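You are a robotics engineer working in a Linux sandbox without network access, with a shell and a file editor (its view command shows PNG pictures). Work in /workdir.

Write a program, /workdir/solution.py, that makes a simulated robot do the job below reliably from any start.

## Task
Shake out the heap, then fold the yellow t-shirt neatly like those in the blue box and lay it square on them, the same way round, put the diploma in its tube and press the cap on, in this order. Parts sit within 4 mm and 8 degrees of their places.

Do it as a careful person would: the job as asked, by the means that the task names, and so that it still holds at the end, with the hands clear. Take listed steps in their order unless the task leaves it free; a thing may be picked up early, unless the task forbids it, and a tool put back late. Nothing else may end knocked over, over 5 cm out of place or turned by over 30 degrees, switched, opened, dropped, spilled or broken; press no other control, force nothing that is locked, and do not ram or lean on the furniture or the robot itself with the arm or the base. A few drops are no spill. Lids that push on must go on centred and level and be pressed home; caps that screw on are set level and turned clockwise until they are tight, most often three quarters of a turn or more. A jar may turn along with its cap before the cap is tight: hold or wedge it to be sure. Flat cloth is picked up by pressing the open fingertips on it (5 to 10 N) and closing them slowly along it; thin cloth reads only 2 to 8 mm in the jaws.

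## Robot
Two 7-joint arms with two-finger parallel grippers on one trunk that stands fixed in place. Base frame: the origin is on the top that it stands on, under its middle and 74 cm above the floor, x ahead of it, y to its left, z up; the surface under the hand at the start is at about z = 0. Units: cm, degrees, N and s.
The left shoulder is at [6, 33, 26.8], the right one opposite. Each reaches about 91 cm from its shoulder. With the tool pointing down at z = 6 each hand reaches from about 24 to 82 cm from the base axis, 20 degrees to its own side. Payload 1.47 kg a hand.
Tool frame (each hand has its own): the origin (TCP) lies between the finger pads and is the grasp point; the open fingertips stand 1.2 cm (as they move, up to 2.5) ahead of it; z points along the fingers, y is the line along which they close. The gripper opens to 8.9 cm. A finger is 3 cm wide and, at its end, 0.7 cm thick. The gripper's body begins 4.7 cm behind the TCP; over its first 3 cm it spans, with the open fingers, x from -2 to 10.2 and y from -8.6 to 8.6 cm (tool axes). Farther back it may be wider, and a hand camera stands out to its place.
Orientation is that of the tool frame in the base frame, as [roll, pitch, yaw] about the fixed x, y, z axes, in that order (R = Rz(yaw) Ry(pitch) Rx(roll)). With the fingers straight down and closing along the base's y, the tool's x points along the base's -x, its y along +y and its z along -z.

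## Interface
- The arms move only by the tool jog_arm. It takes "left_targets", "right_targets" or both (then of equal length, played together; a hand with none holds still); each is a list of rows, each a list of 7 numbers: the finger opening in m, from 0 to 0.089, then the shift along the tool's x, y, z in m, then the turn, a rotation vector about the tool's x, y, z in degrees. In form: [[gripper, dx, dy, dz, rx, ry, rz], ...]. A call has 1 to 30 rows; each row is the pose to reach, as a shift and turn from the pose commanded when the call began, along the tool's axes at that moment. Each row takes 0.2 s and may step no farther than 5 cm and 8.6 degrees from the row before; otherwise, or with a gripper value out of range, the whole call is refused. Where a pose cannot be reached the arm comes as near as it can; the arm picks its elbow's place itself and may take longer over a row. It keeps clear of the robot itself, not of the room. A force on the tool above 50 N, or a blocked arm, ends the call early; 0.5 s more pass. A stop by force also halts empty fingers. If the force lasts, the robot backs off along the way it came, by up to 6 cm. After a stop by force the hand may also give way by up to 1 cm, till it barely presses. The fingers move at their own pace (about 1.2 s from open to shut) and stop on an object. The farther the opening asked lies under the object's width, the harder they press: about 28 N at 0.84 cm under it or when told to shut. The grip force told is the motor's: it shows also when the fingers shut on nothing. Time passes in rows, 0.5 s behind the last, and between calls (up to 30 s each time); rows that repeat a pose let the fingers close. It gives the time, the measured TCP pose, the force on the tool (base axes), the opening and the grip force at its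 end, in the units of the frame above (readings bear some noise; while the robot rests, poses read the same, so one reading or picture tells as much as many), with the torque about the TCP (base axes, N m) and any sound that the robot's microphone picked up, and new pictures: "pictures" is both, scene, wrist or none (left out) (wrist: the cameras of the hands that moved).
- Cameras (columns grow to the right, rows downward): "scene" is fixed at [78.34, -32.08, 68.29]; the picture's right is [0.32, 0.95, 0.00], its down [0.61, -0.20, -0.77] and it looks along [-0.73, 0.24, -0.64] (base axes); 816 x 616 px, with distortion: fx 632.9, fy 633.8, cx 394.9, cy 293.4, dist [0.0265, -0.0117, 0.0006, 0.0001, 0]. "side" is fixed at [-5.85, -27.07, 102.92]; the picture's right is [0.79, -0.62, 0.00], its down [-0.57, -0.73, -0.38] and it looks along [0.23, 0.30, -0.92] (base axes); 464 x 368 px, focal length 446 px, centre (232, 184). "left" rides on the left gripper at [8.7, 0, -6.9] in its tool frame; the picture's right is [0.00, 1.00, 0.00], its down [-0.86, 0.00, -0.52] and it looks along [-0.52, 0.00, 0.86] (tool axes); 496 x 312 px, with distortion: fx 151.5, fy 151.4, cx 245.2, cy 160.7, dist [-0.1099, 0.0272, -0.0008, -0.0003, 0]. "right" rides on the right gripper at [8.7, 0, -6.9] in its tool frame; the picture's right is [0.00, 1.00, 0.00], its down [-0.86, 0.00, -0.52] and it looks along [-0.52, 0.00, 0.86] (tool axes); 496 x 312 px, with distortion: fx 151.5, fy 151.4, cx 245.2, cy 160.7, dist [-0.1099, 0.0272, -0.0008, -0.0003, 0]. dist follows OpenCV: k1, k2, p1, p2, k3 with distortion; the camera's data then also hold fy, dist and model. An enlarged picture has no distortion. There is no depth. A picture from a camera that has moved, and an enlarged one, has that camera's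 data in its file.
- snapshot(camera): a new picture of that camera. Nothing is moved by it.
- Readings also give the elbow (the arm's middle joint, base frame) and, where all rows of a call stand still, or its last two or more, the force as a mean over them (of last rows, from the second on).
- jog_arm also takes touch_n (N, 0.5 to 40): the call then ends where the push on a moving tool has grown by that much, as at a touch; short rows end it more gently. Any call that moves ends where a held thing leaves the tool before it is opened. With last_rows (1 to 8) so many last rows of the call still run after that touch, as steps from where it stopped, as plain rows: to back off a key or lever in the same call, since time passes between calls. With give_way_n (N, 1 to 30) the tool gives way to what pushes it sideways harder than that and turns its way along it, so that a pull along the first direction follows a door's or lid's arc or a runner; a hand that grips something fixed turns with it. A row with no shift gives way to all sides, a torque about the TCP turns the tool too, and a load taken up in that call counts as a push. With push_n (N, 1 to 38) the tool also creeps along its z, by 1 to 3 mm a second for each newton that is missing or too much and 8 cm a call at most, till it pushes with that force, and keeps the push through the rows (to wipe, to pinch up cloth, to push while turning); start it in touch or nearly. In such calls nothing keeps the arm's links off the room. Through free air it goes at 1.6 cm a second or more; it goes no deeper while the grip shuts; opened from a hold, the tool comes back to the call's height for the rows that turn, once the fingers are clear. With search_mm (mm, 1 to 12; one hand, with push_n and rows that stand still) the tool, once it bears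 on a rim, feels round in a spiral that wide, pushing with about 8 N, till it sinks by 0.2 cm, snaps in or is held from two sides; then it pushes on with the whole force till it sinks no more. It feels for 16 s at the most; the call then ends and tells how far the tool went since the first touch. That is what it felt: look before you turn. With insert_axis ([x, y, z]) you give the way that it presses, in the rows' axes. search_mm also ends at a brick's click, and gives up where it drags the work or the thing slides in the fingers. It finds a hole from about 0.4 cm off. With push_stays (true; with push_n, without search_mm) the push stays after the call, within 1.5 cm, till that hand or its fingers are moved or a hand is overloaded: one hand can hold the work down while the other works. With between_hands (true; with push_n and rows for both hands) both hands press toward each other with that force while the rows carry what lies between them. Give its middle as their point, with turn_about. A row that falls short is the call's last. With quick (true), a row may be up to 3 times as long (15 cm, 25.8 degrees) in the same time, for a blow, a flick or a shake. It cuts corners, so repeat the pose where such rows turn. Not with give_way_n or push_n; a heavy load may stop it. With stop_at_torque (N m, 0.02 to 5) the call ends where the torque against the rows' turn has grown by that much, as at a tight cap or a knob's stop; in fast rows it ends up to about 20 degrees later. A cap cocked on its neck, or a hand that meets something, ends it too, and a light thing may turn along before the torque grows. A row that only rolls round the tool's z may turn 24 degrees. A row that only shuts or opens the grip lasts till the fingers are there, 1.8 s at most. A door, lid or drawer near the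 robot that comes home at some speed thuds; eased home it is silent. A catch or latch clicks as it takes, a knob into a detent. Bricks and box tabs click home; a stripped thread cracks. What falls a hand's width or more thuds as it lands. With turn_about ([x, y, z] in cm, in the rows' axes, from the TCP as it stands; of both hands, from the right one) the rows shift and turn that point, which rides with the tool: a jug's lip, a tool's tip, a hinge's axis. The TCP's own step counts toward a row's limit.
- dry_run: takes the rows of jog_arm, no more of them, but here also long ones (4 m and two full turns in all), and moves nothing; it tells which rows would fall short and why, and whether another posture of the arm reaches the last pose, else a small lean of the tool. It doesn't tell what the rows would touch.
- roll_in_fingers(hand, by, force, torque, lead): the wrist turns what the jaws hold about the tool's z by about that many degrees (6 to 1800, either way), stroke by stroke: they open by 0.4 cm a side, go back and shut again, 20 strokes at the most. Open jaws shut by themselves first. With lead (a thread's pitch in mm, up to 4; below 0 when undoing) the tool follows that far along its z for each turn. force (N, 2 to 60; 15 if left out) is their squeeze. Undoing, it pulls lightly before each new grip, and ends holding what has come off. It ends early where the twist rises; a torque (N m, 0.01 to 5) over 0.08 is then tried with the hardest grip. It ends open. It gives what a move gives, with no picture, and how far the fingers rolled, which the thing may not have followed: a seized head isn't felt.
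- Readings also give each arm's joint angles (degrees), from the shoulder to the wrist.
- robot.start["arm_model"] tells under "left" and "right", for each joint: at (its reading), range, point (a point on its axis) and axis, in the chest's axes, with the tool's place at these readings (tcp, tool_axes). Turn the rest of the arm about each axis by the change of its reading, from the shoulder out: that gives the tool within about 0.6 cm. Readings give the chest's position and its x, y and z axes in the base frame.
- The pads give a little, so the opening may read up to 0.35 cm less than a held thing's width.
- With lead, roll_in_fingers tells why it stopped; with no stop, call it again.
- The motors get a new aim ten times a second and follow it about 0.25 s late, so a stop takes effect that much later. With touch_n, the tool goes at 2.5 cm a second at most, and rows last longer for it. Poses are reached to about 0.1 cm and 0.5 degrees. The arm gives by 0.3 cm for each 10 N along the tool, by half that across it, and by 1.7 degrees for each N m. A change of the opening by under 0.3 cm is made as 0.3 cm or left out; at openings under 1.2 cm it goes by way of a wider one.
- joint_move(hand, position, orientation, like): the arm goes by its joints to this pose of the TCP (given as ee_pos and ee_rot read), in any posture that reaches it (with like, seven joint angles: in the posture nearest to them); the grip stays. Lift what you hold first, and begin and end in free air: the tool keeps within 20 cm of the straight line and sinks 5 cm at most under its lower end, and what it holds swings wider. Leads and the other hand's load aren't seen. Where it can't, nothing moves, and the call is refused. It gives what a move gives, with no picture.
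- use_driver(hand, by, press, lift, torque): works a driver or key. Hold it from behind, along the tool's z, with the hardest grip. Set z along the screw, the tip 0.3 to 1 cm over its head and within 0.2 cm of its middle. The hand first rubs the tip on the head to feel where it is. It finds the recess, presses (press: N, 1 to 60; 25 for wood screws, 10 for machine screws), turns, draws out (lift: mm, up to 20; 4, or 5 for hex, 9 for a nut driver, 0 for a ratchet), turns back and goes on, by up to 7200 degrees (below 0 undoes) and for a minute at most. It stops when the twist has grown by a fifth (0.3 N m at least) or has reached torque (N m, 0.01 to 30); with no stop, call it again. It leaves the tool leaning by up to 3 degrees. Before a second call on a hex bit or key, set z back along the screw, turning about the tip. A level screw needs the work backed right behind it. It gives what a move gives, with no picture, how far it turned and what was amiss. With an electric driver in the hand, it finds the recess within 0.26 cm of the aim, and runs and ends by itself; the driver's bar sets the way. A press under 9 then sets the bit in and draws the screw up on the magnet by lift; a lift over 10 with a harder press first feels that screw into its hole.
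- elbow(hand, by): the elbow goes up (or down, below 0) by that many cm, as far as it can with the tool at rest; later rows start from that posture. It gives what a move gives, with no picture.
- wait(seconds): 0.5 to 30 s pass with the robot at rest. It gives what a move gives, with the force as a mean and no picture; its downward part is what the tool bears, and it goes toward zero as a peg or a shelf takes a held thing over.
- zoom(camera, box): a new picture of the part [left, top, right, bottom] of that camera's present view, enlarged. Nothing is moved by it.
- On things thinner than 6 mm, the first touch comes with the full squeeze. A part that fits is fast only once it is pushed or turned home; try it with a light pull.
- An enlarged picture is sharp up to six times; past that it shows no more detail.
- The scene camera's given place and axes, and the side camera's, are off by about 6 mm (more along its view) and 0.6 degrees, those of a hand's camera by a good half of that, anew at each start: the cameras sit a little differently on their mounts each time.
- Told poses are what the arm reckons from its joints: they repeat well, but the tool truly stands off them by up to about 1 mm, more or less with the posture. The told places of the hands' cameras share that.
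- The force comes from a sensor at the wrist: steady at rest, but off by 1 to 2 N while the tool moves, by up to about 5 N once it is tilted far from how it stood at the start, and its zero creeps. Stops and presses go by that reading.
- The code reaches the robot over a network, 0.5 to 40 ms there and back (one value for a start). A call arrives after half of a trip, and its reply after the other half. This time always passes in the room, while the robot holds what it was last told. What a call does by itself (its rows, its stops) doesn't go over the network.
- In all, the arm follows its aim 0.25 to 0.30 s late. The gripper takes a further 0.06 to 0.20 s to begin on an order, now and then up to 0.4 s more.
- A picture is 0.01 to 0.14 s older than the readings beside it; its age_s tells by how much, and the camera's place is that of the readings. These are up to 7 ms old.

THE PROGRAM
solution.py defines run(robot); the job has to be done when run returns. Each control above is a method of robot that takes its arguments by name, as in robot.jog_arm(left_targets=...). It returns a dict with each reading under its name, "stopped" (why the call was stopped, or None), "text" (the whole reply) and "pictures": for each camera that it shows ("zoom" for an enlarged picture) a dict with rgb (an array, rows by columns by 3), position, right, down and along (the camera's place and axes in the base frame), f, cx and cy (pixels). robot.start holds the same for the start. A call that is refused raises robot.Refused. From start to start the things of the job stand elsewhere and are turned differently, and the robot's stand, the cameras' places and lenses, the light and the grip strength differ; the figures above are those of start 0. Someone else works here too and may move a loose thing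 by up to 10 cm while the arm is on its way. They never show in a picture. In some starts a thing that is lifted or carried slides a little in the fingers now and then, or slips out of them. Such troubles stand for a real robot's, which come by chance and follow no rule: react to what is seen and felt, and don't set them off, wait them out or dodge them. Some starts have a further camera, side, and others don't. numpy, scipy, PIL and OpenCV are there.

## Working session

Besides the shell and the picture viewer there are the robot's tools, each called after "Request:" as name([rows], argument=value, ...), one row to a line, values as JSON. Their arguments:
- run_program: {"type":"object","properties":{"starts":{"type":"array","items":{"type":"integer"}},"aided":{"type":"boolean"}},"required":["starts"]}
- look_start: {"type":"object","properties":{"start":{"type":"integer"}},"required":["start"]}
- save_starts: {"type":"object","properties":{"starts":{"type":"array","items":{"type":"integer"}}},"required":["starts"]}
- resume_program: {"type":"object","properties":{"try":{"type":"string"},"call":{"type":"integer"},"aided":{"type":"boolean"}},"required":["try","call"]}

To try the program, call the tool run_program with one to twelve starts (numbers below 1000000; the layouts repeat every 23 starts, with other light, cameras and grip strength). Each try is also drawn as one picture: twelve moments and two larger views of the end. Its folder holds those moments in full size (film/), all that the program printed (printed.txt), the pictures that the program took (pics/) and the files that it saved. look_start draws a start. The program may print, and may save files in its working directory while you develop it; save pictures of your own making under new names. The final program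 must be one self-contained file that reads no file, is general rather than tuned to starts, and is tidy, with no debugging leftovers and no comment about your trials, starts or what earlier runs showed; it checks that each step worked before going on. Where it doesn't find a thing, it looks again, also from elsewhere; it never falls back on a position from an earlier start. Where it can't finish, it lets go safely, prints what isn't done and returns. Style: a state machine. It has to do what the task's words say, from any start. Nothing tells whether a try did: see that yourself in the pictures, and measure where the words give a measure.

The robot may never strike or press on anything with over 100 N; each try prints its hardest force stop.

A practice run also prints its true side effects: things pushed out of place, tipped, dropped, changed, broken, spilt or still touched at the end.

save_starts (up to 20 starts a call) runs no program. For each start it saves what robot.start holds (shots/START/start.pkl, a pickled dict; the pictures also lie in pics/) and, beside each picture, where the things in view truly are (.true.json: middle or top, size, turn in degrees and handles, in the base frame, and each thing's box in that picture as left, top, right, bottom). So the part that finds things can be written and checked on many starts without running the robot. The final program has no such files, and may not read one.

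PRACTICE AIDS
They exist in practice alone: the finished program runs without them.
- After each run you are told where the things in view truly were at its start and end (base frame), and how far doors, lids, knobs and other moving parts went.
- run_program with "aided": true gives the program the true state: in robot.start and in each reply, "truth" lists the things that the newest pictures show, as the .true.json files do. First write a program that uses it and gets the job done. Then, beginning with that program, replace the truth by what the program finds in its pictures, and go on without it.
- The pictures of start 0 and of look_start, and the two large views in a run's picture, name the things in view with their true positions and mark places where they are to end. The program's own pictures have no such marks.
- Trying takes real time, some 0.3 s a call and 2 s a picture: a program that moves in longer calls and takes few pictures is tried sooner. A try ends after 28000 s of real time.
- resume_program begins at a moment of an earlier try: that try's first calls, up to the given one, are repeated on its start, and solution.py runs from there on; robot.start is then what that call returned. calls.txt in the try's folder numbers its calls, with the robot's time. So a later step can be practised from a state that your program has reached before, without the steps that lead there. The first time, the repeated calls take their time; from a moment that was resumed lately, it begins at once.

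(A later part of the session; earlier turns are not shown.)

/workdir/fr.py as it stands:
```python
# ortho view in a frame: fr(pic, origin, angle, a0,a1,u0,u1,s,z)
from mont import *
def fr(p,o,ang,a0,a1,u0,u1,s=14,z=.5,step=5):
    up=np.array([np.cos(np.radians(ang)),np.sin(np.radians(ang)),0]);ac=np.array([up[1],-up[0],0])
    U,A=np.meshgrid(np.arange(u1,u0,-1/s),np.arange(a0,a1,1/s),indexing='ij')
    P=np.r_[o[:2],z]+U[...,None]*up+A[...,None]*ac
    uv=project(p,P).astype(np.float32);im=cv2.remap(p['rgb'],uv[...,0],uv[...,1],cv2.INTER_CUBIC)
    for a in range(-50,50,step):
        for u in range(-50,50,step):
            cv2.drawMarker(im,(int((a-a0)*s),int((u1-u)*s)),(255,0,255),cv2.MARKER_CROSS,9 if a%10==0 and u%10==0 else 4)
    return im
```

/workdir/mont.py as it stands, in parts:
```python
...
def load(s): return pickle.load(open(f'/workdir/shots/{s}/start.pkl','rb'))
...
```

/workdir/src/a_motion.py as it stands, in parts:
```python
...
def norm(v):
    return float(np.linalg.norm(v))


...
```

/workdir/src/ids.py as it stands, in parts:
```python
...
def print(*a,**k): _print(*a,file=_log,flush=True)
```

```bash
cd /workdir && cat res.py meas.py crop.py fake2.py; ls runs | tail -30; ls runs/014_start0 runs/014_start0/pics; cat runs/014_start0/log.txt
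```

```text
# res.py run starts... : per start the debug charts and the last view of the pile in the pile's frame
import sys,glob,os,re,json
from mont import *
from fr import fr
run=sys.argv[1];ims=[];lab=[]
def pilepic(d,first=False):
    L=open(d+'/log.txt').read();m=re.search(r'site (.*)',L)[1].split();o=np.array([float(m[3]),float(m[4]),0]);a=float(m[5])
    z=[f for f in sorted(glob.glob(d+'/pics/*_zoom.png')) if json.load(open(f[:-4]+'.json'))['position'][0]<-8]
    return fr(loadpic(z[0 if first else -1]),o,a,-16,16,-16,16,10,6)
if __name__=='__main__':
  for k in sys.argv[2:]:
    d=f'runs/{run}_start{k}';fs=sorted(glob.glob(d+'/dbg*'))[-4:]
    for f in fs: ims.append(cv2.imread(f)[...,::-1]);lab.append(k)
    for _ in range(4-len(fs)): ims.append(np.zeros((9,9,3),np.uint8));lab.append('')
    ims.append(pilepic(d));lab.append(k)
  save('v/a.png',mont([cv2.resize(i,(340,340),interpolation=cv2.INTER_AREA) for i in ims],5,1,lab))
# meas.py run starts: edges in the site frame after lay / fold 1 / fold 2
import sys,glob,re,json
A=sys.argv[1:];sys.argv=sys.argv[:1]
exec(open('fake.py').read());globals().update({k:v for k,v in G.items() if k not in('print',)})
from mont import *
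from fr import fr
ims=[];lab=[]
for k in A[1:]:
    d=f'runs/{A[0]}_start{k}';L=open(d+'/log.txt').read();m=list(map(float,re.search(r'site (.*)',L)[1].split()));site=Frame(np.array([m[0],m[1],0]),m[2]);v=eval(L.split('\n')[0].split(' ',2)[2])
    Z=sorted(glob.glob(d+'/pics/*_zoom.png'));white=table_colour(loadpic(Z[0]));Z=[f for f in Z if json.load(open(f[:-4]+'.json'))['position'][2]>49][-3:]
    out=[]
    for f in Z:
        p=loadpic(f);c=Chart(p,white,site(0,20,.6),32);mask=c.cloth()[0];a,u=site.local(c.grid[mask]);star=site.local(c.grid[c.red&mask].mean(0))
        out.append(f"*{star[0]:.1f},{star[1]:.1f} "+' '.join(f"{a[abs(u-y)<.3].min():.1f}:{a[abs(u-y)<.3].max():.1f}" for y in(7,17,33))+f" top{u.max():.1f}")
        ims.append(fr(p,site.origin,site.angle,-19,19,-3,43,7.8,.6));lab.append(k)
    T=[]
    for l in L[L.index('STATE fold_sides'):].split('STATE stack')[0].split('\n'):
        if re.search(r'\] (pinch|lay) ',l) and len(re.findall(r' w0\.',l))==2: T.append(l.split()[1][0]+','.join(f"{site.local(np.array(eval(x)))[0]:.1f}" for x in re.findall(r'[lr]:(\[[^]]*\])',l)))
    print(k,*[f'{n}={v[n]}' for n in('opening','tilt','wipe') if n in v],*T);print('    ',' | '.join(out))
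save('v/a.png',mont(ims[:24],6,1,lab[:24]))
# crop.py run cols 'start:index:x,y,z:halfsize' ...  (scene pictures around a point)
import sys,glob
from mont import *
run,cols=sys.argv[1],int(sys.argv[2]);ims=[];lab=[]
for a in sys.argv[3:]:
    ks,idx,P,h=a.split(':');P=np.array(eval(P),float)
    for k in ks.split(','):
      for i in idx.split(','):
        f=sorted(glob.glob(f'runs/{run}_start{k}/pics/*_scene.png'))[int(i)];p=loadpic(f);uv=project(p,P[None])[0];r=float(h)*p['f']/np.linalg.norm(P-p['position']);W=min(450,1800//cols)
        M=np.array([[W/2/r,0,W/2-uv[0]*W/2/r],[0,W/2/r,W/2-uv[1]*W/2/r]]);ims.append(cv2.convertScaleAbs(cv2.warpAffine(p['rgb'],M,(W,W),flags=cv2.INTER_CUBIC),alpha=1.3));lab.append(k+' '+f[-13:-10])
save('v/a.png',mont(ims,cols,1,lab))
# offline stand-in with drawn pictures; usage: fake2.py start [flip]
import sys,pickle,builtins,numpy as np,cv2,os,traceback
src=open('fake.py').read().split('for k in sys.argv')[0];exec(src)
os.makedirs('/tmp/f',exist_ok=True);os.chdir('/tmp/f');sys.path.insert(0,'/workdir')
from mont import loadpic
import glob
F=G['Frame'];H=G['HALF_OUTLINE'];FULL=np.r_[H,H[::-1]*[-1,1]]
J=G['Job']
def survey(s):
    s.hands.repose("left",np.r_[G['REST'],-30,0,0,8.9]);s.hands.repose("right",np.array([30,-20,32,30,0,0,8.9]))
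    return real_survey(s)
real_survey=J.survey
class F2(Fake):
    def __init__(s,k,d):
        Fake.__init__(s,k);s.Z=[loadpic(f) for f in sorted(glob.glob(f'/workdir/runs/010_start{d}/pics/*zoom.png'))];s.n=0
    def snapshot(s,camera): return {'pictures':{camera:None}}
    def reply(s,extra=''):
        d=Fake.reply(s,extra)
        for h in s.a: d[h+'_width']=max(.3,d[h+'_width'])
        return d
    def jog_arm(s,**kw):
        G['THINGS']=job[0].hands.things
        if kw.get('touch_n') and 'left_targets' in kw:
            for h in('left','right'): kw[h+'_targets']=kw[h+'_targets'][:max(1,len(kw[h+'_targets'])-5)]
        return Fake.jog_arm(s,**kw)
job=[0]
def enlarge(s,middle,reach):
    r=s.robot;names=[x.name for x in traceback.extract_stack()]
    if middle[0]<-6: return r.Z[1]
    if 'find_round_things' in names: return r.Z[2]
    if 'survey' in names: return r.Z[0]
    r.n+=1
    if r.n==1: return r.Z[0]
    S=F(s.site.origin+np.r_[rng.normal(0,.7,2),0],s.site.angle+rng.normal(0,2));rect=lambda a,b,c,d:np.array([(a,c),(b,c),(b,d),(a,d)],float)
    st=[n for n in names if n in('shake_out','inspect','fold_sides','stack')][-1];r.c=getattr(r,'c',{});r.c[st]=r.c.get(st,0)+1
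    if st=='shake_out': P=S(*rect(-8,7,3,33).T)
    if st=='inspect': P=S(*FULL.T)
    if st=='fold_sides': S.origin=S(.5,0);P=S(np.minimum(FULL[:,0],9),FULL[:,1]) if r.c[st]==1 else S(np.clip(FULL[:,0],-9,9),FULL[:,1])
    if st=='stack': P=S(np.clip(FULL[:,0],-9,9),np.maximum(FULL[:,1],17.6))
    p=dict(position=np.array([22,0,100.]),right=np.array([0,-1.,0]),down=np.array([-1.,0,0]),along=np.array([0,0,-1.]),f=600,cx=300,cy=300,rgb=np.full((600,600,3),s.white,np.uint8))
    cv2.fillPoly(p['rgb'],[G['project'](p,P).astype(np.int32)],(s.white*[1,.82,.35]).tolist())
    if st=='inspect' and (r.c[st]>1 or not relay): cv2.circle(p['rgb'],tuple(G['project'](p,S(0,28)).astype(int).tolist()),12,(s.white*[1,.3,.3]).tolist(),-1)
    return p
J.enlarge=enlarge;J.faces_away=lambda s,c:flip
def locate(s,thing,sides):
    for side in sides: s.hands.move(*s.hands.plan(s.hands.routes_to({'right':G['Goal'](G['at'](s.found[thing],max(thing.top+5,10)),8.9,(side,),give=0)})))
    return s.found[thing]
J.locate=locate
i0=J.__init__
def init(s,r): i0(s,r);job[0]=s
J.__init__=init
for a in sys.argv[1:]:
    k=int(a.rstrip('fr'));flip='f' in a;relay='r' in a;rng=np.random.default_rng(k)
    builtins.print('---',a);G['run'](F2(k,[0,1,2,3,6,8,10,11,13,14,17,21][k%12]))
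012_start2
012_start4
012_start5
012_start6
012_start7
012_start9
013_start0
013_start1
013_start12
013_start13
013_start15
013_start16
013_start2
013_start4
013_start5
013_start6
013_start7
013_start9
014_start0
014_start1
014_start12
014_start13
014_start15
014_start16
014_start2
014_start4
014_start5
014_start6
014_start7
014_start9
runs/014_start0:
calls.txt
dbg_01_hem.png
dbg_02_side.png
dbg_03_side.png
dbg_04_strip.png
film
film.png
log.txt
pics
printed.txt
solution.py
st_000.0_survey.pkl
st_018.4_shake_out.pkl
st_059.8_spread.pkl
st_094.4_inspect.pkl
st_099.3_fold_sides.pkl
st_147.2_stack.pkl
st_190.0_insert_diploma.pkl
st_227.1_put_cap_on.pkl

runs/014_start0/pics:
000_left.json
000_left.png
000_right.json
000_right.png
000_scene.json
000_scene.png
000_side.json
000_side.png
005_right.json
005_right.png
006_zoom.json
006_zoom.png
009_right.json
009_right.png
010_zoom.json
010_zoom.png
013_right.json
013_right.png
014_zoom.json
014_zoom.png
018_right.json
018_right.png
019_zoom.json
019_zoom.png
036_right.json
036_right.png
037_zoom.json
037_zoom.png
046_scene.json
046_scene.png
050_scene.json
050_scene.png
051_right.json
051_right.png
056_right.json
056_right.png
057_zoom.json
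057_zoom.png
063_scene.json
063_scene.png
064_right.json
064_right.png
066_scene.json
066_scene.png
067_right.json
067_right.png
071_right.json
071_right.png
072_zoom.json
072_zoom.png
078_scene.json
078_scene.png
079_right.json
079_right.png
081_scene.json
081_scene.png
082_right.json
082_right.png
087_right.json
087_right.png
088_zoom.json
088_zoom.png
092_scene.json
092_scene.png
093_right.json
093_right.png
095_scene.json
095_scene.png
096_right.json
096_right.png
101_scene.json
101_scene.png
102_right.json
102_right.png
104_scene.json
104_scene.png
105_right.json
105_right.png
108_scene.json
108_scene.png
109_right.json
109_right.png
111_right.json
111_right.png
112_zoom.json
112_zoom.png
115_right.json
115_right.png
116_zoom.json
116_zoom.png
120_right.json
120_right.png
121_zoom.json
121_zoom.png
125_right.json
125_right.png
126_zoom.json
126_zoom.png
129_right.json
129_right.png
130_zoom.json
130_zoom.png
141_right.json
141_right.png
142_zoom.json
142_zoom.png
146_right.json
146_right.png
147_zoom.json
147_zoom.png
VAR 0 {'angles': [93], 'shut': (1, 1, 1, 1, 0), 'square': 0, 'opening': 4, 'height': 14.5, 'shift': 0.5, 'excess': 0.5, 'tilt': 35, 'wipe': 3, 'push': 6, 'bite': 5.5, 'drag': 1, 'lean': 8, 'roll': 40}
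STATE survey
[3.1|5] <genexpr> l:[44.0,22.0,28.0] [-30,0,0] F[-0.1,-0.1,0.0] w8.88   
[7.6|10] <genexpr> r:[30.0,-20.0,32.0] [30,0,0] F[0.2,0.0,-0.1] w8.88   
[10.2|13] look r:[24.0,-10.0,40.1] [90,0,-15] F[-0.6,-0.3,-0.3] w8.88 <0 3.3>  
   truth 0.2 11.1 [[9.9,-11.5,0.2],[17.1,-10.6,0.1],[22.7,-20.8,0.1],[12.3,-3.3,0.1]] [26.2,-13.2,0.5] [[22.5,-22.7,0.8],[27.6,-15.4,0.2],[10.7,-1.0,0.4],[7.7,-5.9,0.4]]
[13.2|19] look r:[28.3,-19.1,32.7] [20,-21,-8] F[0.2,0.0,0.3] w8.88 <0 3.3>  
   truth 0.2 11.1 [[9.9,-11.5,0.2],[17.1,-10.6,0.1],[22.7,-20.8,0.1],[12.3,-3.3,0.1]] [26.2,-13.2,0.5] [[22.5,-22.7,0.8],[27.6,-15.4,0.2],[10.7,-1.0,0.4],[7.7,-5.9,0.4]]
[18.4|27] look r:[-20.1,-16.3,30.5] [150,19,-11] F[0.2,0.5,0.3] w8.88 <0 3.3>  
   truth 0.2 11.1 [[9.9,-11.5,0.2],[17.1,-10.6,0.1],[22.7,-20.8,0.1],[12.3,-3.3,0.1]] [26.2,-13.2,0.5] [[22.5,-22.7,0.8],[27.6,-15.4,0.2],[10.7,-1.0,0.4],[7.7,-5.9,0.4]]
   site 22.6 -22.0 93.0 -23.5 -11.4 117.3 16.9 20.9
STATE shake_out
[20.2|31] look r:[-20.0,-16.2,30.6] [150,19,-11] F[-0.3,-0.2,-0.1] w8.88 <0 2.6>  
[24.3|35] look r:[24.0,-9.9,40.2] [90,0,-15] F[-0.1,-0.1,0.3] w8.88   
   truth 0.2 11.1 [[9.9,-11.5,0.2],[17.1,-10.6,0.1],[22.7,-20.8,0.1],[12.3,-3.3,0.1]] [26.2,-13.2,0.5] [[22.5,-22.7,0.8],[27.6,-15.4,0.2],[10.7,-1.0,0.4],[7.7,-5.9,0.4]]
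[26.9|40] pinch r:[23.9,-9.9,40.1] [90,0,-15] F[0.3,-0.1,0.5] w8.88 <0 2.4>  
[31.4|57] pinch l:[11.8,-3.3,1.1] [21,15,6] F[0.4,-1.0,0.8] w3.97 r:[22.5,-20.3,1.0] [-5,16,-2] F[-0.4,0.0,0.1] w3.99   
[37.8|152] pinch l:[11.9,-3.5,0.9] [21,15,6] F[1.0,-1.8,5.4] w0.61 r:[22.5,-20.2,0.6] [-5,16,-2] F[-0.5,0.1,6.4] w0.44   
[39.1|176] hold_up l:[14.4,-1.1,15.7] [28,0,0] F[0.0,-0.3,0.1] w0.53 r:[24.9,-18.4,15.7] [-5,0,0] F[0.0,0.2,-0.3] w0.44   
[40.6|195] hold_up l:[14.4,-1.1,15.7] [28,0,0] F[0.1,-0.1,-0.3] w0.53   
[43.1|229] hold_up l:[27.1,5.3,38.1] [0,0,0] F[0.0,-0.1,-0.4] w0.53 r:[28.3,-14.7,38.1] [-34,0,0] F[0.3,0.2,-0.2] w0.40   
[47.7|289] hold_up l:[26.7,14.3,38.2] [6,6,-5] F[0.1,-1.7,-0.5] w0.53 r:[28.8,-23.7,38.0] [-34,0,0] F[-0.2,1.7,-0.1] w0.44 <0 2.3> stopped in row 11 (right hand): touch 
[49.9|311] shake l:[26.7,13.4,38.3] [6,6,-5] F[0.3,-0.5,-0.4] w0.53 r:[28.8,-22.7,38.0] [-34,0,0] F[0.1,0.5,-0.2] w0.44   
[53.6|357] shake_out l:[12.9,10.6,9.4] [6,13,-10] F[0.3,-0.1,-0.2] w0.53 r:[14.3,-19.3,9.2] [-34,9,13] F[0.4,-0.1,-0.2] w0.40 <0 2.8>  
[55.0|372] shake_out l:[12.9,10.6,9.4] [6,13,-10] F[0.3,0.1,0.1] w3.99 r:[14.3,-19.3,9.2] [-34,9,13] F[0.5,-0.1,-0.2] w3.99   
[59.8|381] look l:[44.1,22.0,28.0] [30,0,0] F[0.2,-0.5,0.3] w3.99 r:[24.1,-9.9,40.1] [90,0,-15] F[-0.2,0.0,0.4] w8.88 <0 3.3>  
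   truth 0.37 4.6 [[26.7,14.5,0.3],[27.7,-14.2,0.2],[16.9,-23.0,0.5],[14.4,15.6,0.6]] [17.3,-1.5,0.6] [[16.9,-24.4,0.7],[28.7,-14.6,0.4],[26.7,14.5,0.3],[11.1,15.1,1.8]]
STATE spread
   SHOW hem 0.35 532 up
[65.4|394] pinch l:[24.9,13.4,0.7] [-56,0,0] F[0.0,-0.1,0.2] w3.99 r:[26.5,-13.9,0.6] [61,0,0] F[-0.3,0.5,0.3] w3.99 <0 2.1>  
[71.8|448] pinch l:[25.0,13.2,0.3] [-56,0,0] F[-1.0,-0.9,5.3] w0.48 r:[26.5,-13.7,0.4] [61,0,0] F[-1.3,0.5,5.8] w0.61   
[74.7|472] hold_up l:[27.1,7.9,42.8] [-56,0,0] F[-0.1,-0.2,-0.4] w0.48 r:[28.2,-17.3,42.7] [61,0,0] F[0.0,-0.2,-0.2] w0.57   
[76.0|480] hold_up l:[27.0,9.0,42.8] [-56,0,-1] F[-0.2,-0.7,-0.3] w0.48 r:[28.3,-18.4,42.8] [60,0,0] F[-0.4,0.7,-0.5] w0.57 <0 3.1> stopped in row 2 (right hand): touch 
[77.4|487] shake l:[27.0,8.0,42.8] [-56,1,-1] F[0.0,-0.1,-0.2] w0.48 r:[28.3,-17.3,42.8] [60,0,0] F[0.3,0.2,-0.6] w0.57   
   spin 90
[87.7|564] lay l:[8.2,-0.2,24.0] [34,3,-19] F[0.1,0.8,-0.5] w0.44 r:[34.7,1.1,23.9] [151,-9,-12] F[-0.3,-0.4,-0.4] w0.57 <0 2.0>  
[90.9|592] lay l:[9.2,-20.2,1.7] [35,7,17] F[0.7,-0.5,0.6] w0.44 r:[35.8,-18.6,1.8] [160,-20,-6] F[-0.3,1.3,3.1] w0.57   
   truth 0.81 4.1 [[8.9,-19.9,1.4],[35.6,-17.9,1.2],[43.7,8.8,1.5],[3.0,4.9,0.1]] [23.2,16.9,0.2] [[7.1,-21.4,2.1],[38.4,-18.8,2.6],[43.7,8.8,1.5],[4.8,10.2,0.7]]
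[92.0|604] lay l:[9.2,-20.2,1.7] [35,7,17] F[0.5,-0.8,0.4] w2.44 r:[35.8,-18.7,1.7] [160,-20,-6] F[0.1,0.1,0.3] w2.44   
[94.4|615] lay l:[9.4,-23.2,5.7] [33,11,11] F[0.4,-0.7,0.1] w2.44 r:[35.9,-21.8,5.9] [176,-18,-5] F[0.3,-0.2,0.2] w2.44   
STATE inspect
[99.3|620] look l:[43.9,22.0,28.4] [-90,2,12] F[0.2,-0.4,0.1] w2.44 r:[24.1,-10.1,40.1] [90,0,-15] F[-0.2,-0.2,0.2] w8.88 <0 2.5>  
   truth 0.86 3.3 [[8.7,-20.5,1.4],[35.5,-18.6,1.4],[43.7,8.8,1.5],[3.0,4.9,0.1]] [23.2,16.9,0.2] [[7.0,-22.2,0.7],[38.1,-20.5,2.7],[43.7,8.8,1.5],[4.8,10.2,0.7]]
STATE fold_sides
   edges [16.4, 15.9, 16.0, 20.9, 16.8] [16.3, 15.9, 16.1, 21.1, 15.2] fit 0.56 [ 0.4 -0.4 91.4]
   SHOW side 1289 up
[105.5|636] pinch l:[31.5,12.9,1.0] [-88,0,-16] F[-0.2,0.6,-0.3] w3.97 r:[31.8,-19.4,1.2] [87,-4,-14] F[-0.4,-0.4,1.1] w3.97 <0 1.8>  
[108.9|662] pinch l:[31.6,12.9,0.7] [-88,0,-16] F[-0.7,0.4,5.1] w0.40 r:[31.9,-19.2,0.8] [87,-4,-14] F[0.1,0.3,4.8] w0.32   
[112.2|688] fold_sides l:[12.5,12.4,14.9] [-88,1,-23] F[-0.2,0.6,-0.8] w0.40 r:[14.2,-20.3,14.8] [91,8,9] F[0.4,0.7,-0.4] w0.32   
   truth 0.3 16.5 [[9.6,-20.5,1.4],[16.2,-18.7,14.4],[17.5,8.2,1.0],[3.2,5.0,0.1]] [13.8,16.6,7.9] [[7.8,-22.0,0.5],[18.0,-20.2,15.4],[15.8,18.2,3.0],[1.9,4.9,0.2]]
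[116.2|725] lay l:[28.6,13.2,1.7] [-89,24,-9] F[0.7,-0.4,-0.1] w0.36 r:[30.3,-19.4,1.8] [85,9,-19] F[-0.6,0.1,0.5] w0.32   
   truth 0.63 3.4 [[9.6,-20.3,1.3],[32.4,-17.8,1.9],[21.9,7.7,0.1],[3.2,5.0,0.1]] [21.6,16.5,0.2] [[7.9,-22.0,0.6],[33.4,-20.2,1.9],[27.0,18.2,0.3],[4.1,8.3,1.0]]
[117.4|737] lay l:[28.6,13.2,1.7] [-89,24,-9] F[0.5,-0.3,-0.1] w2.48 r:[30.3,-19.4,1.8] [84,9,-19] F[-0.6,-0.1,0.6] w2.52   
[119.3|754] lay l:[32.2,13.3,6.4] [-89,35,2] F[1.2,-1.2,0.5] w2.48 r:[33.8,-19.2,6.4] [79,5,-33] F[-0.4,0.2,-0.1] w2.52   
[122.2|757] look l:[44.0,22.0,28.0] [-90,0,0] F[0.0,-0.2,-0.2] w2.48 r:[23.9,-10.0,40.1] [90,0,-15] F[-0.3,0.2,0.3] w8.88 <0 2.0>  
   truth 0.65 3.2 [[9.6,-20.4,1.3],[33.9,-17.8,2.7],[21.9,7.7,0.1],[3.2,5.0,0.1]] [21.6,16.5,0.2] [[7.9,-22.0,0.6],[35.2,-19.7,1.8],[30.1,16.1,1.1],[4.1,8.3,1.0]]
   edges [16.1, 15.5, 15.1, 20.5, 16.3] [11.4, 7.8, 7.5, 7.5, 7.3] fit 2.09 [ 1.3 -0.4 92.5]
   SHOW side 949 up
[126.8|770] pinch l:[13.1,12.4,0.8] [-88,0,-11] F[0.0,0.3,-0.2] w3.97 r:[14.6,-20.1,1.2] [92,-1,21] F[0.6,0.3,-0.3] w3.97 <0 2.2>  
[133.2|852] pinch l:[13.2,12.3,0.5] [-88,0,-11] F[0.9,0.8,5.4] w0.48 r:[14.6,-20.1,0.8] [93,-1,20] F[0.9,0.7,6.5] w0.44   
[135.7|907] fold_sides l:[26.7,13.2,14.6] [-88,0,-11] F[0.2,-0.1,-0.5] w0.48 r:[28.1,-20.0,14.2] [92,0,0] F[-0.3,0.1,-0.5] w0.40   
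   truth 0.24 16.1 [[25.3,-18.8,11.6],[33.8,-18.0,2.8],[21.9,7.7,0.1],[24.2,9.3,3.7]] [25.8,17.1,4.6] [[23.6,-20.3,10.5],[35.3,-19.8,1.8],[30.3,16.1,0.5],[19.5,9.8,0.9]]
[140.1|993] lay l:[14.6,12.6,1.7] [-82,-26,-10] F[-0.8,1.1,-0.6] w0.48 r:[16.0,-20.2,2.2] [99,-19,26] F[1.1,0.8,0.2] w0.40   
   truth 0.46 3.8 [[14.4,-19.4,1.4],[33.8,-17.9,2.7],[21.9,7.6,0.1],[22.0,9.0,1.2]] [22.1,16.8,1.5] [[13.2,-20.7,1.2],[34.6,-20.4,1.5],[30.3,16.1,0.7],[14.4,15.6,1.8]]
[141.3|1011] lay l:[14.6,12.6,1.7] [-82,-26,-10] F[-0.8,1.3,-0.5] w2.48 r:[16.0,-20.2,2.2] [99,-19,26] F[1.2,0.3,-0.1] w2.48   
[142.3|1020] lay r:[16.0,-20.1,2.2] [98,-19,26] F[1.4,0.3,-0.1] w2.48   
[144.1|1032] lay l:[11.1,12.3,6.0] [-79,-12,-14] F[-0.6,0.9,-0.6] w2.48 r:[12.5,-20.4,6.5] [92,-20,24] F[1.1,0.4,-0.3] w2.48   
[147.2|1035] look l:[44.0,22.1,28.1] [-90,0,0] F[-0.1,-0.1,-0.2] w2.48 r:[24.2,-10.0,40.1] [90,0,-15] F[-0.3,0.1,0.3] w8.88 <0 2.4>  
   truth 0.5 3.7 [[11.3,-19.4,1.7],[33.7,-17.9,2.7],[21.9,7.6,0.1],[21.9,9.1,1.3]] [22.0,16.8,1.5] [[11.4,-21.2,1.3],[34.6,-20.4,1.5],[30.2,16.1,0.8],[13.2,15.2,0.7]]
STATE stack
   edges [13.1, 10.5, 9.7, 9.7, 10.1] [11.4, 7.7, 7.5, 7.5, 7.3] fit 2.99 [ 1.3 -0.4 92.5]
   SHOW strip 18.7x39.5 726 up
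[156.4|1053] pinch l:[28.4,-5.4,1.6] [-178,14,4] F[0.7,-0.3,0.1] w5.48 r:[15.6,-6.0,2.0] [189,-23,-9] F[-0.4,0.2,0.3] w5.48 <0 2.1>  
[162.8|1119] pinch l:[28.4,-5.6,0.9] [-178,13,4] F[1.0,0.1,7.8] w0.61 MISS0.7 r:[16.1,-5.7,1.1] [189,-23,-9] F[-0.1,-1.2,7.8] w0.63 MISS1.1   
   truth 0.46 3.7 [[10.5,-15.9,1.7],[33.6,-15.5,2.7],[22.7,6.2,0.1],[22.9,7.7,1.2]] [23.8,15.0,0.8] [[32.2,-20.3,1.5],[32.3,13.3,0.7],[13.9,13.8,0.8],[10.4,-17.7,1.6]]
[166.4|1162] stack l:[28.2,-3.5,25.1] [-178,31,0] F[1.0,-0.8,-0.1] w0.48 r:[15.6,-4.1,24.9] [182,-15,0] F[0.1,0.3,0.1] w0.61   
   truth 0.13 27.8 [[10.0,-6.0,8.7],[31.0,-8.0,8.9],[23.3,-3.3,11.6],[19.0,-4.1,8.1]] [25.3,0.5,5.1] [[11.8,-9.2,9.2],[31.0,-8.0,8.9],[30.6,-0.4,6.7],[13.1,0.5,6.2]]
[171.8|1213] stack l:[-9.1,-14.4,30.3] [-167,59,-20] F[1.0,0.1,-0.4] w0.48 r:[-21.5,-17.3,29.3] [193,-15,-4] F[0.3,0.2,0.0] w0.61   
[173.3|1225] stack r:[-21.4,-17.2,29.3] [193,-15,-4] F[0.3,0.1,0.5] w0.61   
[175.8|1247] stack l:[-23.4,2.3,28.5] [-166,44,-47] F[0.6,1.5,-0.8] w0.44 r:[-34.7,-3.5,27.7] [207,-13,-6] F[0.0,0.1,0.2] w0.61   
   truth 0.14 30.9 [[-39.7,-7.4,11.3],[-20.1,2.2,11.2],[-27.7,2.7,15.9],[-33.5,-3.0,10.3]] [-26.1,6.8,9.8] [[-39.4,-8.4,11.7],[-20.2,1.2,11.5],[-21.7,10.7,12.9],[-39.2,-1.1,9.6]]
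[181.2|1302] lay l:[-13.8,-16.3,6.9] [-113,52,2] F[0.3,-0.8,0.6] w0.44 r:[-25.1,-22.0,6.6] [208,5,-42] F[-0.5,-0.1,0.9] w0.53   
   truth 0.32 9.7 [[-37.1,-13.2,3.3],[-16.4,-4.2,5.0],[-21.9,-8.1,6.8],[-31.6,-6.8,4.7]] [-24.3,0.0,5.3] [[-28.4,-23.4,5.2],[-13.1,-18.3,8.8],[-16.1,0.6,4.4],[-37.6,-8.3,5.6]]
[182.6|1317] lay l:[-13.8,-16.3,6.9] [-113,52,2] F[1.3,-1.0,0.4] w3.04 r:[-25.1,-22.0,6.6] [208,5,-42] F[-0.7,-0.2,0.8] w3.00   
[184.4|1325] lay l:[-10.5,-17.0,11.8] [-113,52,2] F[1.2,-0.7,0.3] w3.04 r:[-23.6,-25.2,11.6] [207,5,-42] F[-0.5,-0.3,0.5] w3.04   
   truth 0.33 9.6 [[-37.1,-13.2,3.3],[-16.4,-4.1,5.0],[-22.0,-8.0,6.7],[-31.6,-6.8,4.7]] [-24.3,0.0,5.3] [[-26.8,-24.3,6.7],[-12.4,-18.4,7.4],[-16.1,0.6,4.2],[-37.7,-8.2,5.4]]
[190.0|1334] look l:[43.9,22.2,27.9] [-90,0,0] F[0.1,-0.2,0.1] w3.04 r:[-19.5,-13.8,30.7] [150,19,-11] F[-0.4,-0.2,-0.1] w8.88 <0 2.3>  
   truth 0.33 9.6 [[-37.1,-13.2,3.3],[-16.4,-4.1,5.0],[-22.0,-8.0,6.7],[-31.6,-6.8,4.7]] [-24.3,0.0,5.3] [[-26.8,-24.3,6.7],[-12.4,-18.4,7.4],[-16.1,0.6,4.2],[-37.7,-8.2,5.4]]
   RESULT [-0.6 -0.3 -3.4 21.9 24. ]
STATE insert_diploma
[194.4|1340] locate r:[41.0,-9.9,21.4] [120,0,0] F[-0.4,0.2,-0.1] w8.88 <0 3.3>  
   truth 0.33 9.6 [[-37.1,-13.2,3.3],[-16.4,-4.1,5.0],[-22.0,-8.0,6.7],[-31.6,-6.8,4.7]] [-24.3,0.0,5.3] [[-26.8,-24.3,6.7],[-12.4,-18.4,7.4],[-16.1,0.6,4.2],[-37.7,-8.2,5.4]]
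[196.5|1346] locate r:[41.0,-9.8,21.4] [120,0,0] F[0.0,0.2,0.1] w8.88 <0 3.3>  
[201.1|1350] locate r:[41.1,-9.8,21.3] [-44,0,0] F[0.1,0.0,0.2] w8.88   
[202.0|1351] locate r:[41.0,-9.8,21.3] [-60,0,0] F[-0.1,0.3,0.2] w8.88   
   truth 0.33 9.6 [[-37.1,-13.2,3.3],[-16.4,-4.1,5.0],[-22.0,-8.0,6.7],[-31.6,-6.8,4.7]] [-24.3,0.0,5.3] [[-26.8,-24.3,6.7],[-12.4,-18.4,7.4],[-16.1,0.6,4.2],[-37.7,-8.2,5.4]]
   located tube [[41.19, -9.98, 16.3], [40.85, -9.98, 16.3]]
[206.6|1358] locate r:[40.9,-17.7,20.5] [104,0,0] F[-0.3,0.0,0.1] w8.88 <0 3.3>  
[207.6|1360] locate r:[40.9,-18.3,20.4] [120,0,0] F[0.1,0.2,0.2] w8.88   
   truth 0.33 9.6 [[-37.1,-13.2,3.3],[-16.4,-4.1,5.0],[-22.0,-8.0,6.7],[-31.6,-6.8,4.7]] [-24.3,0.0,5.3] [[-26.8,-24.3,6.7],[-12.4,-18.4,7.4],[-16.1,0.6,4.2],[-37.7,-8.2,5.4]]
[212.2|1366] locate r:[40.9,-18.4,20.4] [-44,0,0] F[0.2,-0.1,-0.3] w8.88 <0 3.3>  
[213.2|1367] locate r:[40.9,-18.4,20.5] [-60,0,0] F[-0.5,0.6,0.4] w8.88   
   truth 0.33 9.6 [[-37.1,-13.2,3.3],[-16.4,-4.1,5.0],[-22.0,-8.0,6.7],[-31.6,-6.8,4.7]] [-24.3,0.0,5.3] [[-26.8,-24.3,6.7],[-12.4,-18.4,7.4],[-16.1,0.6,4.2],[-37.7,-8.2,5.4]]
   located diploma [[41.06, -18.31, 15.4], [40.94, -18.48, 15.4]]
[215.1|1371] hover r:[41.0,-18.3,13.4] [-90,0,0] F[-0.2,0.0,0.3] w4.51 <0 3.3>  
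[216.8|1373] insert_diploma r:[41.0,-18.3,13.4] [-90,0,0] F[-0.1,0.2,0.3] w2.65   
[218.4|1375] hover r:[41.0,-18.4,20.1] [-90,0,0] F[-0.2,0.1,-0.1] w2.65 <0 3.3>  
[221.0|1380] hover r:[41.1,-10.0,30.5] [-90,0,0] F[-0.1,0.1,-0.1] w2.65 <0 3.3>  
[223.4|1383] hover r:[41.0,-10.1,26.0] [-90,0,0] F[0.1,0.4,-0.1] w2.65 <0 3.3>  
[225.0|1385] hover r:[41.1,-10.0,16.7] [-90,0,0] F[0.0,0.1,0.2] w2.65 <0 3.3>  
[226.1|1387] insert_diploma r:[41.1,-10.0,16.7] [-90,0,0] F[-0.1,0.3,0.3] w4.51   
[227.1|1388] hover r:[41.0,-10.0,22.0] [-90,0,0] F[-0.4,-0.1,-0.1] w4.51 <0 3.3>  
STATE put_cap_on
[229.5|1390] locate r:[40.6,-26.7,10.0] [-150,0,0] F[0.0,0.5,0.1] w8.88 <0 2.4>  
   truth 0.33 9.6 [[-37.1,-13.2,3.3],[-16.4,-4.1,5.0],[-22.0,-8.0,6.7],[-31.6,-6.8,4.7]] [-24.3,0.0,5.3] [[-26.8,-24.3,6.7],[-12.4,-18.4,7.4],[-16.1,0.6,4.2],[-37.7,-8.2,5.4]]
[234.2|1397] locate r:[40.6,-26.6,10.1] [14,0,0] F[-0.3,0.3,0.7] w8.88 <0 3.3>  
[235.2|1398] locate r:[40.6,-26.7,10.0] [30,0,0] F[-0.2,0.1,0.1] w8.88   
   truth 0.33 9.6 [[-37.1,-13.2,3.3],[-16.4,-4.1,5.0],[-22.0,-8.0,6.7],[-31.6,-6.8,4.7]] [-24.3,0.0,5.3] [[-26.8,-24.3,6.7],[-12.4,-18.4,7.4],[-16.1,0.6,4.2],[-37.7,-8.2,5.4]]
   located cap [[40.9, -26.81, 2.5], [41.06, -26.89, 2.5]]
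[237.1|1401] hover r:[41.0,-26.8,0.9] [0,0,0] F[-0.3,0.3,0.1] w6.01 <0 3.3>  
[238.8|1402] put_cap_on r:[41.0,-26.8,1.0] [0,0,0] F[-0.3,-0.3,0.6] w4.37   
[241.4|1405] hover r:[41.1,-9.9,17.7] [0,0,0] F[-0.6,0.0,-0.1] w4.37 <0 3.3>  
[243.8|1406] hover r:[41.0,-10.0,15.6] [0,0,0] F[-0.6,0.2,0.9] w4.37 <0 3.3> stopped in row 9 (right hand): touch 
[246.4|1409] put_cap_on r:[41.5,-9.7,15.3] [0,-1,0] F[-2.3,-0.6,24.3] w4.37   
   heard snap
[248.4|1410] put_cap_on r:[41.5,-9.7,15.3] [0,-1,0] F[-0.4,-0.3,0.1] w6.51   
[249.4|1412] hover r:[40.7,-10.2,20.4] [0,1,1] F[-0.4,-0.1,0.0] w6.51 MISS1.7 <0 3.3>  
```

```bash
cd /workdir && python res.py 014 1 2 6 9 12 && cat mont.py fr.py && tail -30 runs/014_start1/printed.txt; python - <<'F'
import json
for t in json.load(open('/workdir/shots/0/pics/000_scene.true.json')) if __import__('os').path.exists('/workdir/shots/0/pics/000_scene.true.json') else []: print(t)
F
ls shots/0 shots/0/pics
```

```text
import sys,pickle,numpy as np,cv2
def mont(ims,cols,scale=1.0,labels=None):
    ims=[cv2.resize(i,None,fx=scale,fy=scale,interpolation=cv2.INTER_AREA if scale<1 else cv2.INTER_CUBIC) for i in ims]
    h=max(i.shape[0] for i in ims);w=max(i.shape[1] for i in ims)
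    rows=(len(ims)+cols-1)//cols
    o=np.zeros((rows*h,cols*w,3),np.uint8)
    for k,i in enumerate(ims):
        if i.ndim==2: i=np.dstack([i]*3)
        i=i.copy()
        if labels: 
            cv2.putText(i,str(labels[k]),(4,18),0,0.6,(0,0,0),3);cv2.putText(i,str(labels[k]),(4,18),0,0.6,(255,255,255),1)
        o[k//cols*h:k//cols*h+i.shape[0],k%cols*w:k%cols*w+i.shape[1]]=i
    return o
def save(n,o): cv2.imwrite(n,o[...,::-1] if o.ndim==3 else o)
def load(s): return pickle.load(open(f'/workdir/shots/{s}/start.pkl','rb'))
def project(p,P):
    P=np.asarray(P,float)-p['position']
    x=P@p['right'];y=P@p['down'];z=P@p['along']
    z=np.where(z<1e-3,1e-3,z)
    x=x/z;y=y/z
    if p.get('dist') is not None:
        k1,k2,p1,p2,k3=p['dist'];r=x*x+y*y
        g=1+k1*r+k2*r*r+k3*r**3
        x,y=x*g+2*p1*x*y+p2*(r+2*x*x),y*g+p1*(r+2*y*y)+2*p2*x*y
    return np.stack([x*p['f']+p['cx'],y*p.get('fy',p['f'])+p['cy']],-1)
def ortho(p,x0=-55,x1=60,y0=-50,y1=55,s=8,z=0,grid=True):
    xs=np.arange(x1,x0,-1/s);ys=np.arange(y1,y0,-1/s)
    X,Y=np.meshgrid(xs,ys,indexing='ij')
    uv=project(p,np.stack([X,Y,X*0+z],-1)).astype(np.float32)
    o=cv2.remap(p['rgb'],uv[...,0],uv[...,1],cv2.INTER_CUBIC)
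    if grid:
        for x in range(-100,100,10):
            for y in range(-100,100,10):
                c=(int((y1-y)*s),int((x1-x)*s))
                cv2.drawMarker(o,c,(255,0,255),cv2.MARKER_CROSS,7)
            cv2.putText(o,str(x),(2,int((x1-x)*s)+4),0,0.4,(255,0,255),1)
            cv2.putText(o,str(x),(int((y1-x)*s)-8,12),0,0.4,(255,0,255),1)
    return o
import json
def loadpic(f):
    f=f.replace('.png','').replace('.json','')
    p=json.load(open(f+'.json'))
    for k in ('position','right','down','along'): p[k]=np.array(p[k],float)
    p['rgb']=np.ascontiguousarray(cv2.imread(f+'.png')[...,::-1])
    return p
# ortho view in a frame: fr(pic, origin, angle, a0,a1,u0,u1,s,z)
from mont import *
def fr(p,o,ang,a0,a1,u0,u1,s=14,z=.5,step=5):
    up=np.array([np.cos(np.radians(ang)),np.sin(np.radians(ang)),0]);ac=np.array([up[1],-up[0],0])
    U,A=np.meshgrid(np.arange(u1,u0,-1/s),np.arange(a0,a1,1/s),indexing='ij')
    P=np.r_[o[:2],z]+U[...,None]*up+A[...,None]*ac
    uv=project(p,P).astype(np.float32);im=cv2.remap(p['rgb'],uv[...,0],uv[...,1],cv2.INTER_CUBIC)
    for a in range(-50,50,step):
        for u in range(-50,50,step):
            cv2.drawMarker(im,(int((a-a0)*s),int((u1-u)*s)),(255,0,255),cv2.MARKER_CROSS,9 if a%10==0 and u%10==0 else 4)
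    return im
time_s
things
shots/0:
pics
start.pkl

shots/0/pics:
000_left.json
000_left.png
000_left.true.json
000_right.json
000_right.png
000_right.true.json
000_scene.json
000_scene.png
000_scene.true.json
000_side.json
000_side.png
000_side.true.json
```

View /workdir/v/a.png

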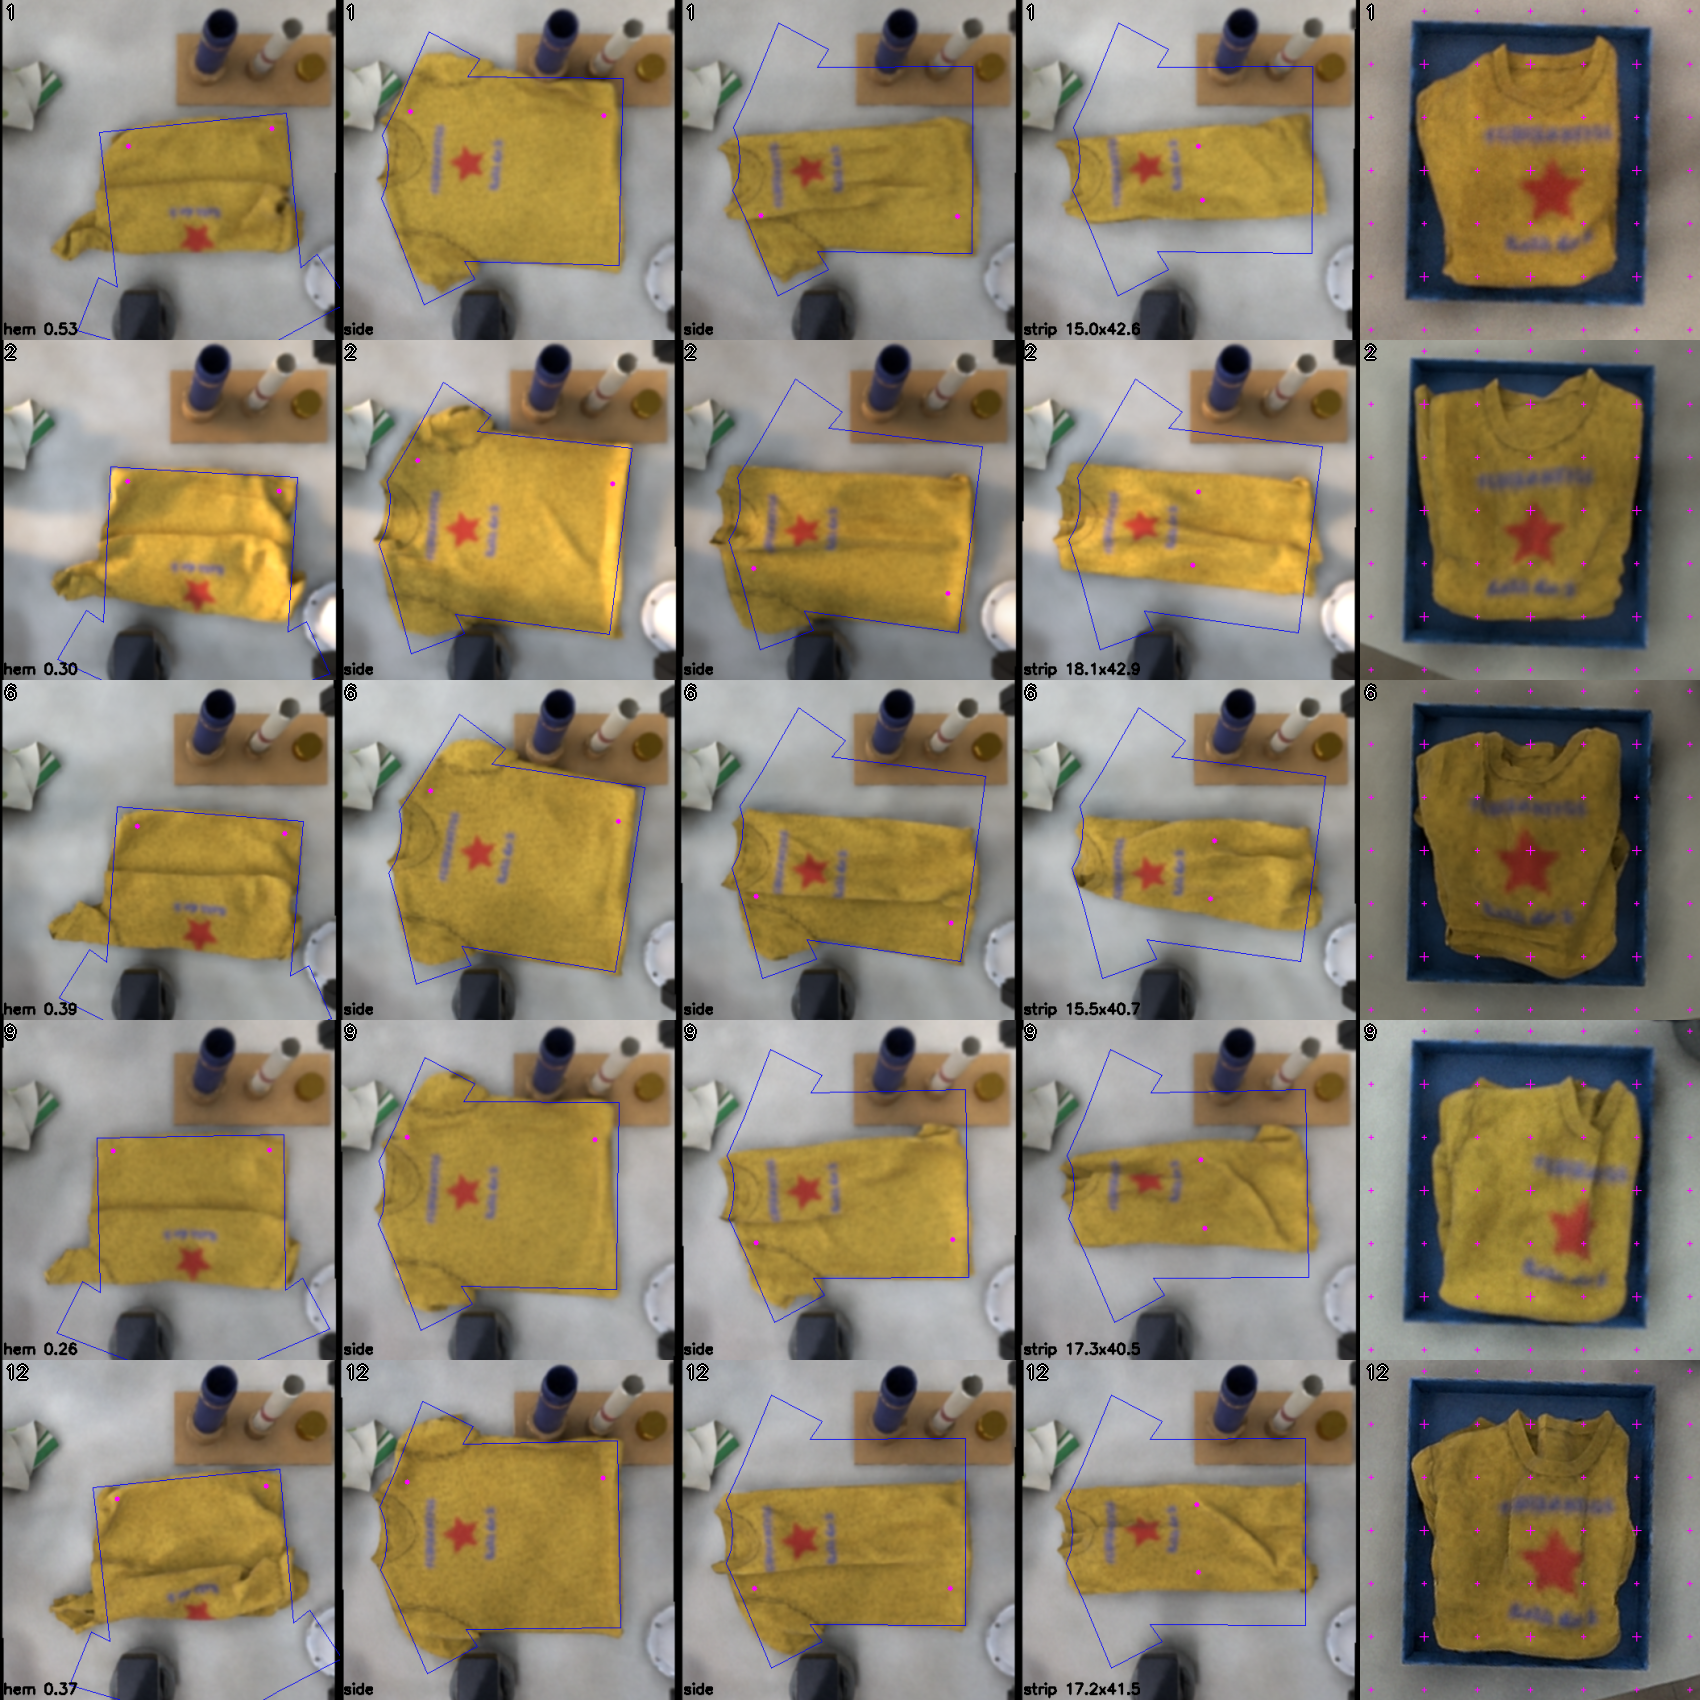

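```bash
cd /workdir && cat > tr.py <<'F'
# tr.py run starts: spans of hem corners / cuffs from the truth lines of the stack state
import sys,re,numpy as np
for k in sys.argv[2:]:
    L=open(f'runs/{sys.argv[1]}_start{k}/log.txt').read()
    if 'STATE stack' not in L: continue
    v=eval(L.split('\n')[0].split(' ',2)[2]);a,b=L.split('STATE stack')[:2];b=b.split('STATE')[0]
    T=[l.split()[1:] for l in [x for x in a.split('\n') if 'truth' in x][-1:]+[x for x in b.split('\n') if 'truth' in x]]
    o=[]
    for t in [T[i] for i in(0,1,2,3,-1) if i<len(T)]:
        c=np.array(eval(t[2]));o.append(f"{np.linalg.norm(c[0]-c[1]):.0f}/{np.linalg.norm(c[2]-c[3]):.0f}")
    print(k,v['bite'],len(v['shut']),*o,re.findall(r' w(0\.\d+)',b)[:2],'top',T[-1][1],re.findall('RESULT.*',b),re.findall(r'fit \S+ (\[.*\])',a)[:1])
F
python tr.py 014 0 1 2 4 6 7 9 12 13 15 16; python crop.py 014 4 '1,2,12,13,15,16,9,6:-4:22,-3,14:17'
```

```text
0 5.5 5 22/2 23/2 21/6 22/10 23/10 ['0.61', '0.63'] top 9.6 ['RESULT [-0.6 -0.3 -3.4 21.9 24. ]'] ['[ 0.4 -0.4 91.4]']
1 7 10 5/7 5/7 4/5 5/5 7/5 ['0.74', '0.90'] top 9.3 ['RESULT [-0.6  0.3  2.4 17.7 23.2]'] ['[ 1.  -0.5 88.9]']
2 7 10 12/3 13/3 10/3 12/3 15/2 ['0.72', '0.60'] top 9.2 ['RESULT [-0.2  1.1 -0.5 20.1 23.5]'] ['[-0.8  1.6 83.1]']
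4 5.5 5 15/7 15/8 15/6 17/3 18/4 ['0.65', '0.75'] top 8.6 ['RESULT [  0.5   0.2 -89.1  21.   23.4]'] ['[ 1.8 -1.3 91.7]']
6 7 10 9/7 10/7 14/6 15/7 17/2 ['0.45', '0.45'] top 10.2 ['RESULT [-0.6 -0.3  1.  18.3 23.4]'] ['[ 0.2  0.1 80.9]']
7 7 10 23/5 23/5 20/6 21/7 17/4 ['0.52', '0.65'] top 9.8 ['RESULT [-0.4  0.1 -0.1 21.6 24.2]'] ['[-0.6  0.4 63.1]']
9 5.5 5 16/4 16/4 11/6 10/6 13/5 ['0.76', '0.68'] top 10.0 ['RESULT [ 0.5 -0.9 -4.4 18.5 22.9]'] ['[ 0.3  0.1 89.3]']
12 5.5 5 9/4 11/4 8/2 11/3 14/4 ['0.67', '0.72'] top 9.2 ['RESULT [-0.3 -0.8  1.3 18.9 23.4]'] ['[ 0.6 -0.2 91. ]']
13 7 10 8/3 9/3 8/7 10/8 11/7 ['0.72', '0.92'] top 9.6 ['RESULT [-0.3  0.4  0.8 17.  23.8]'] ['[ 1.8 -0.5 84.2]']
15 7 10 23/5 23/5 19/4 19/3 19/2 ['0.72', '0.72'] top 9.4 ['RESULT [-0.5 -0.  -1.8 21.  22.4]'] ['[ 1.3 -1.9 94.3]']
16 5.5 5 11/7 13/7 13/5 12/7 18/6 ['0.64', '0.69'] top 8.2 ['RESULT [-0.7  0.3 -2.  21.1 24.3]'] ['[ 0.7 -0.1 63.9]']
```

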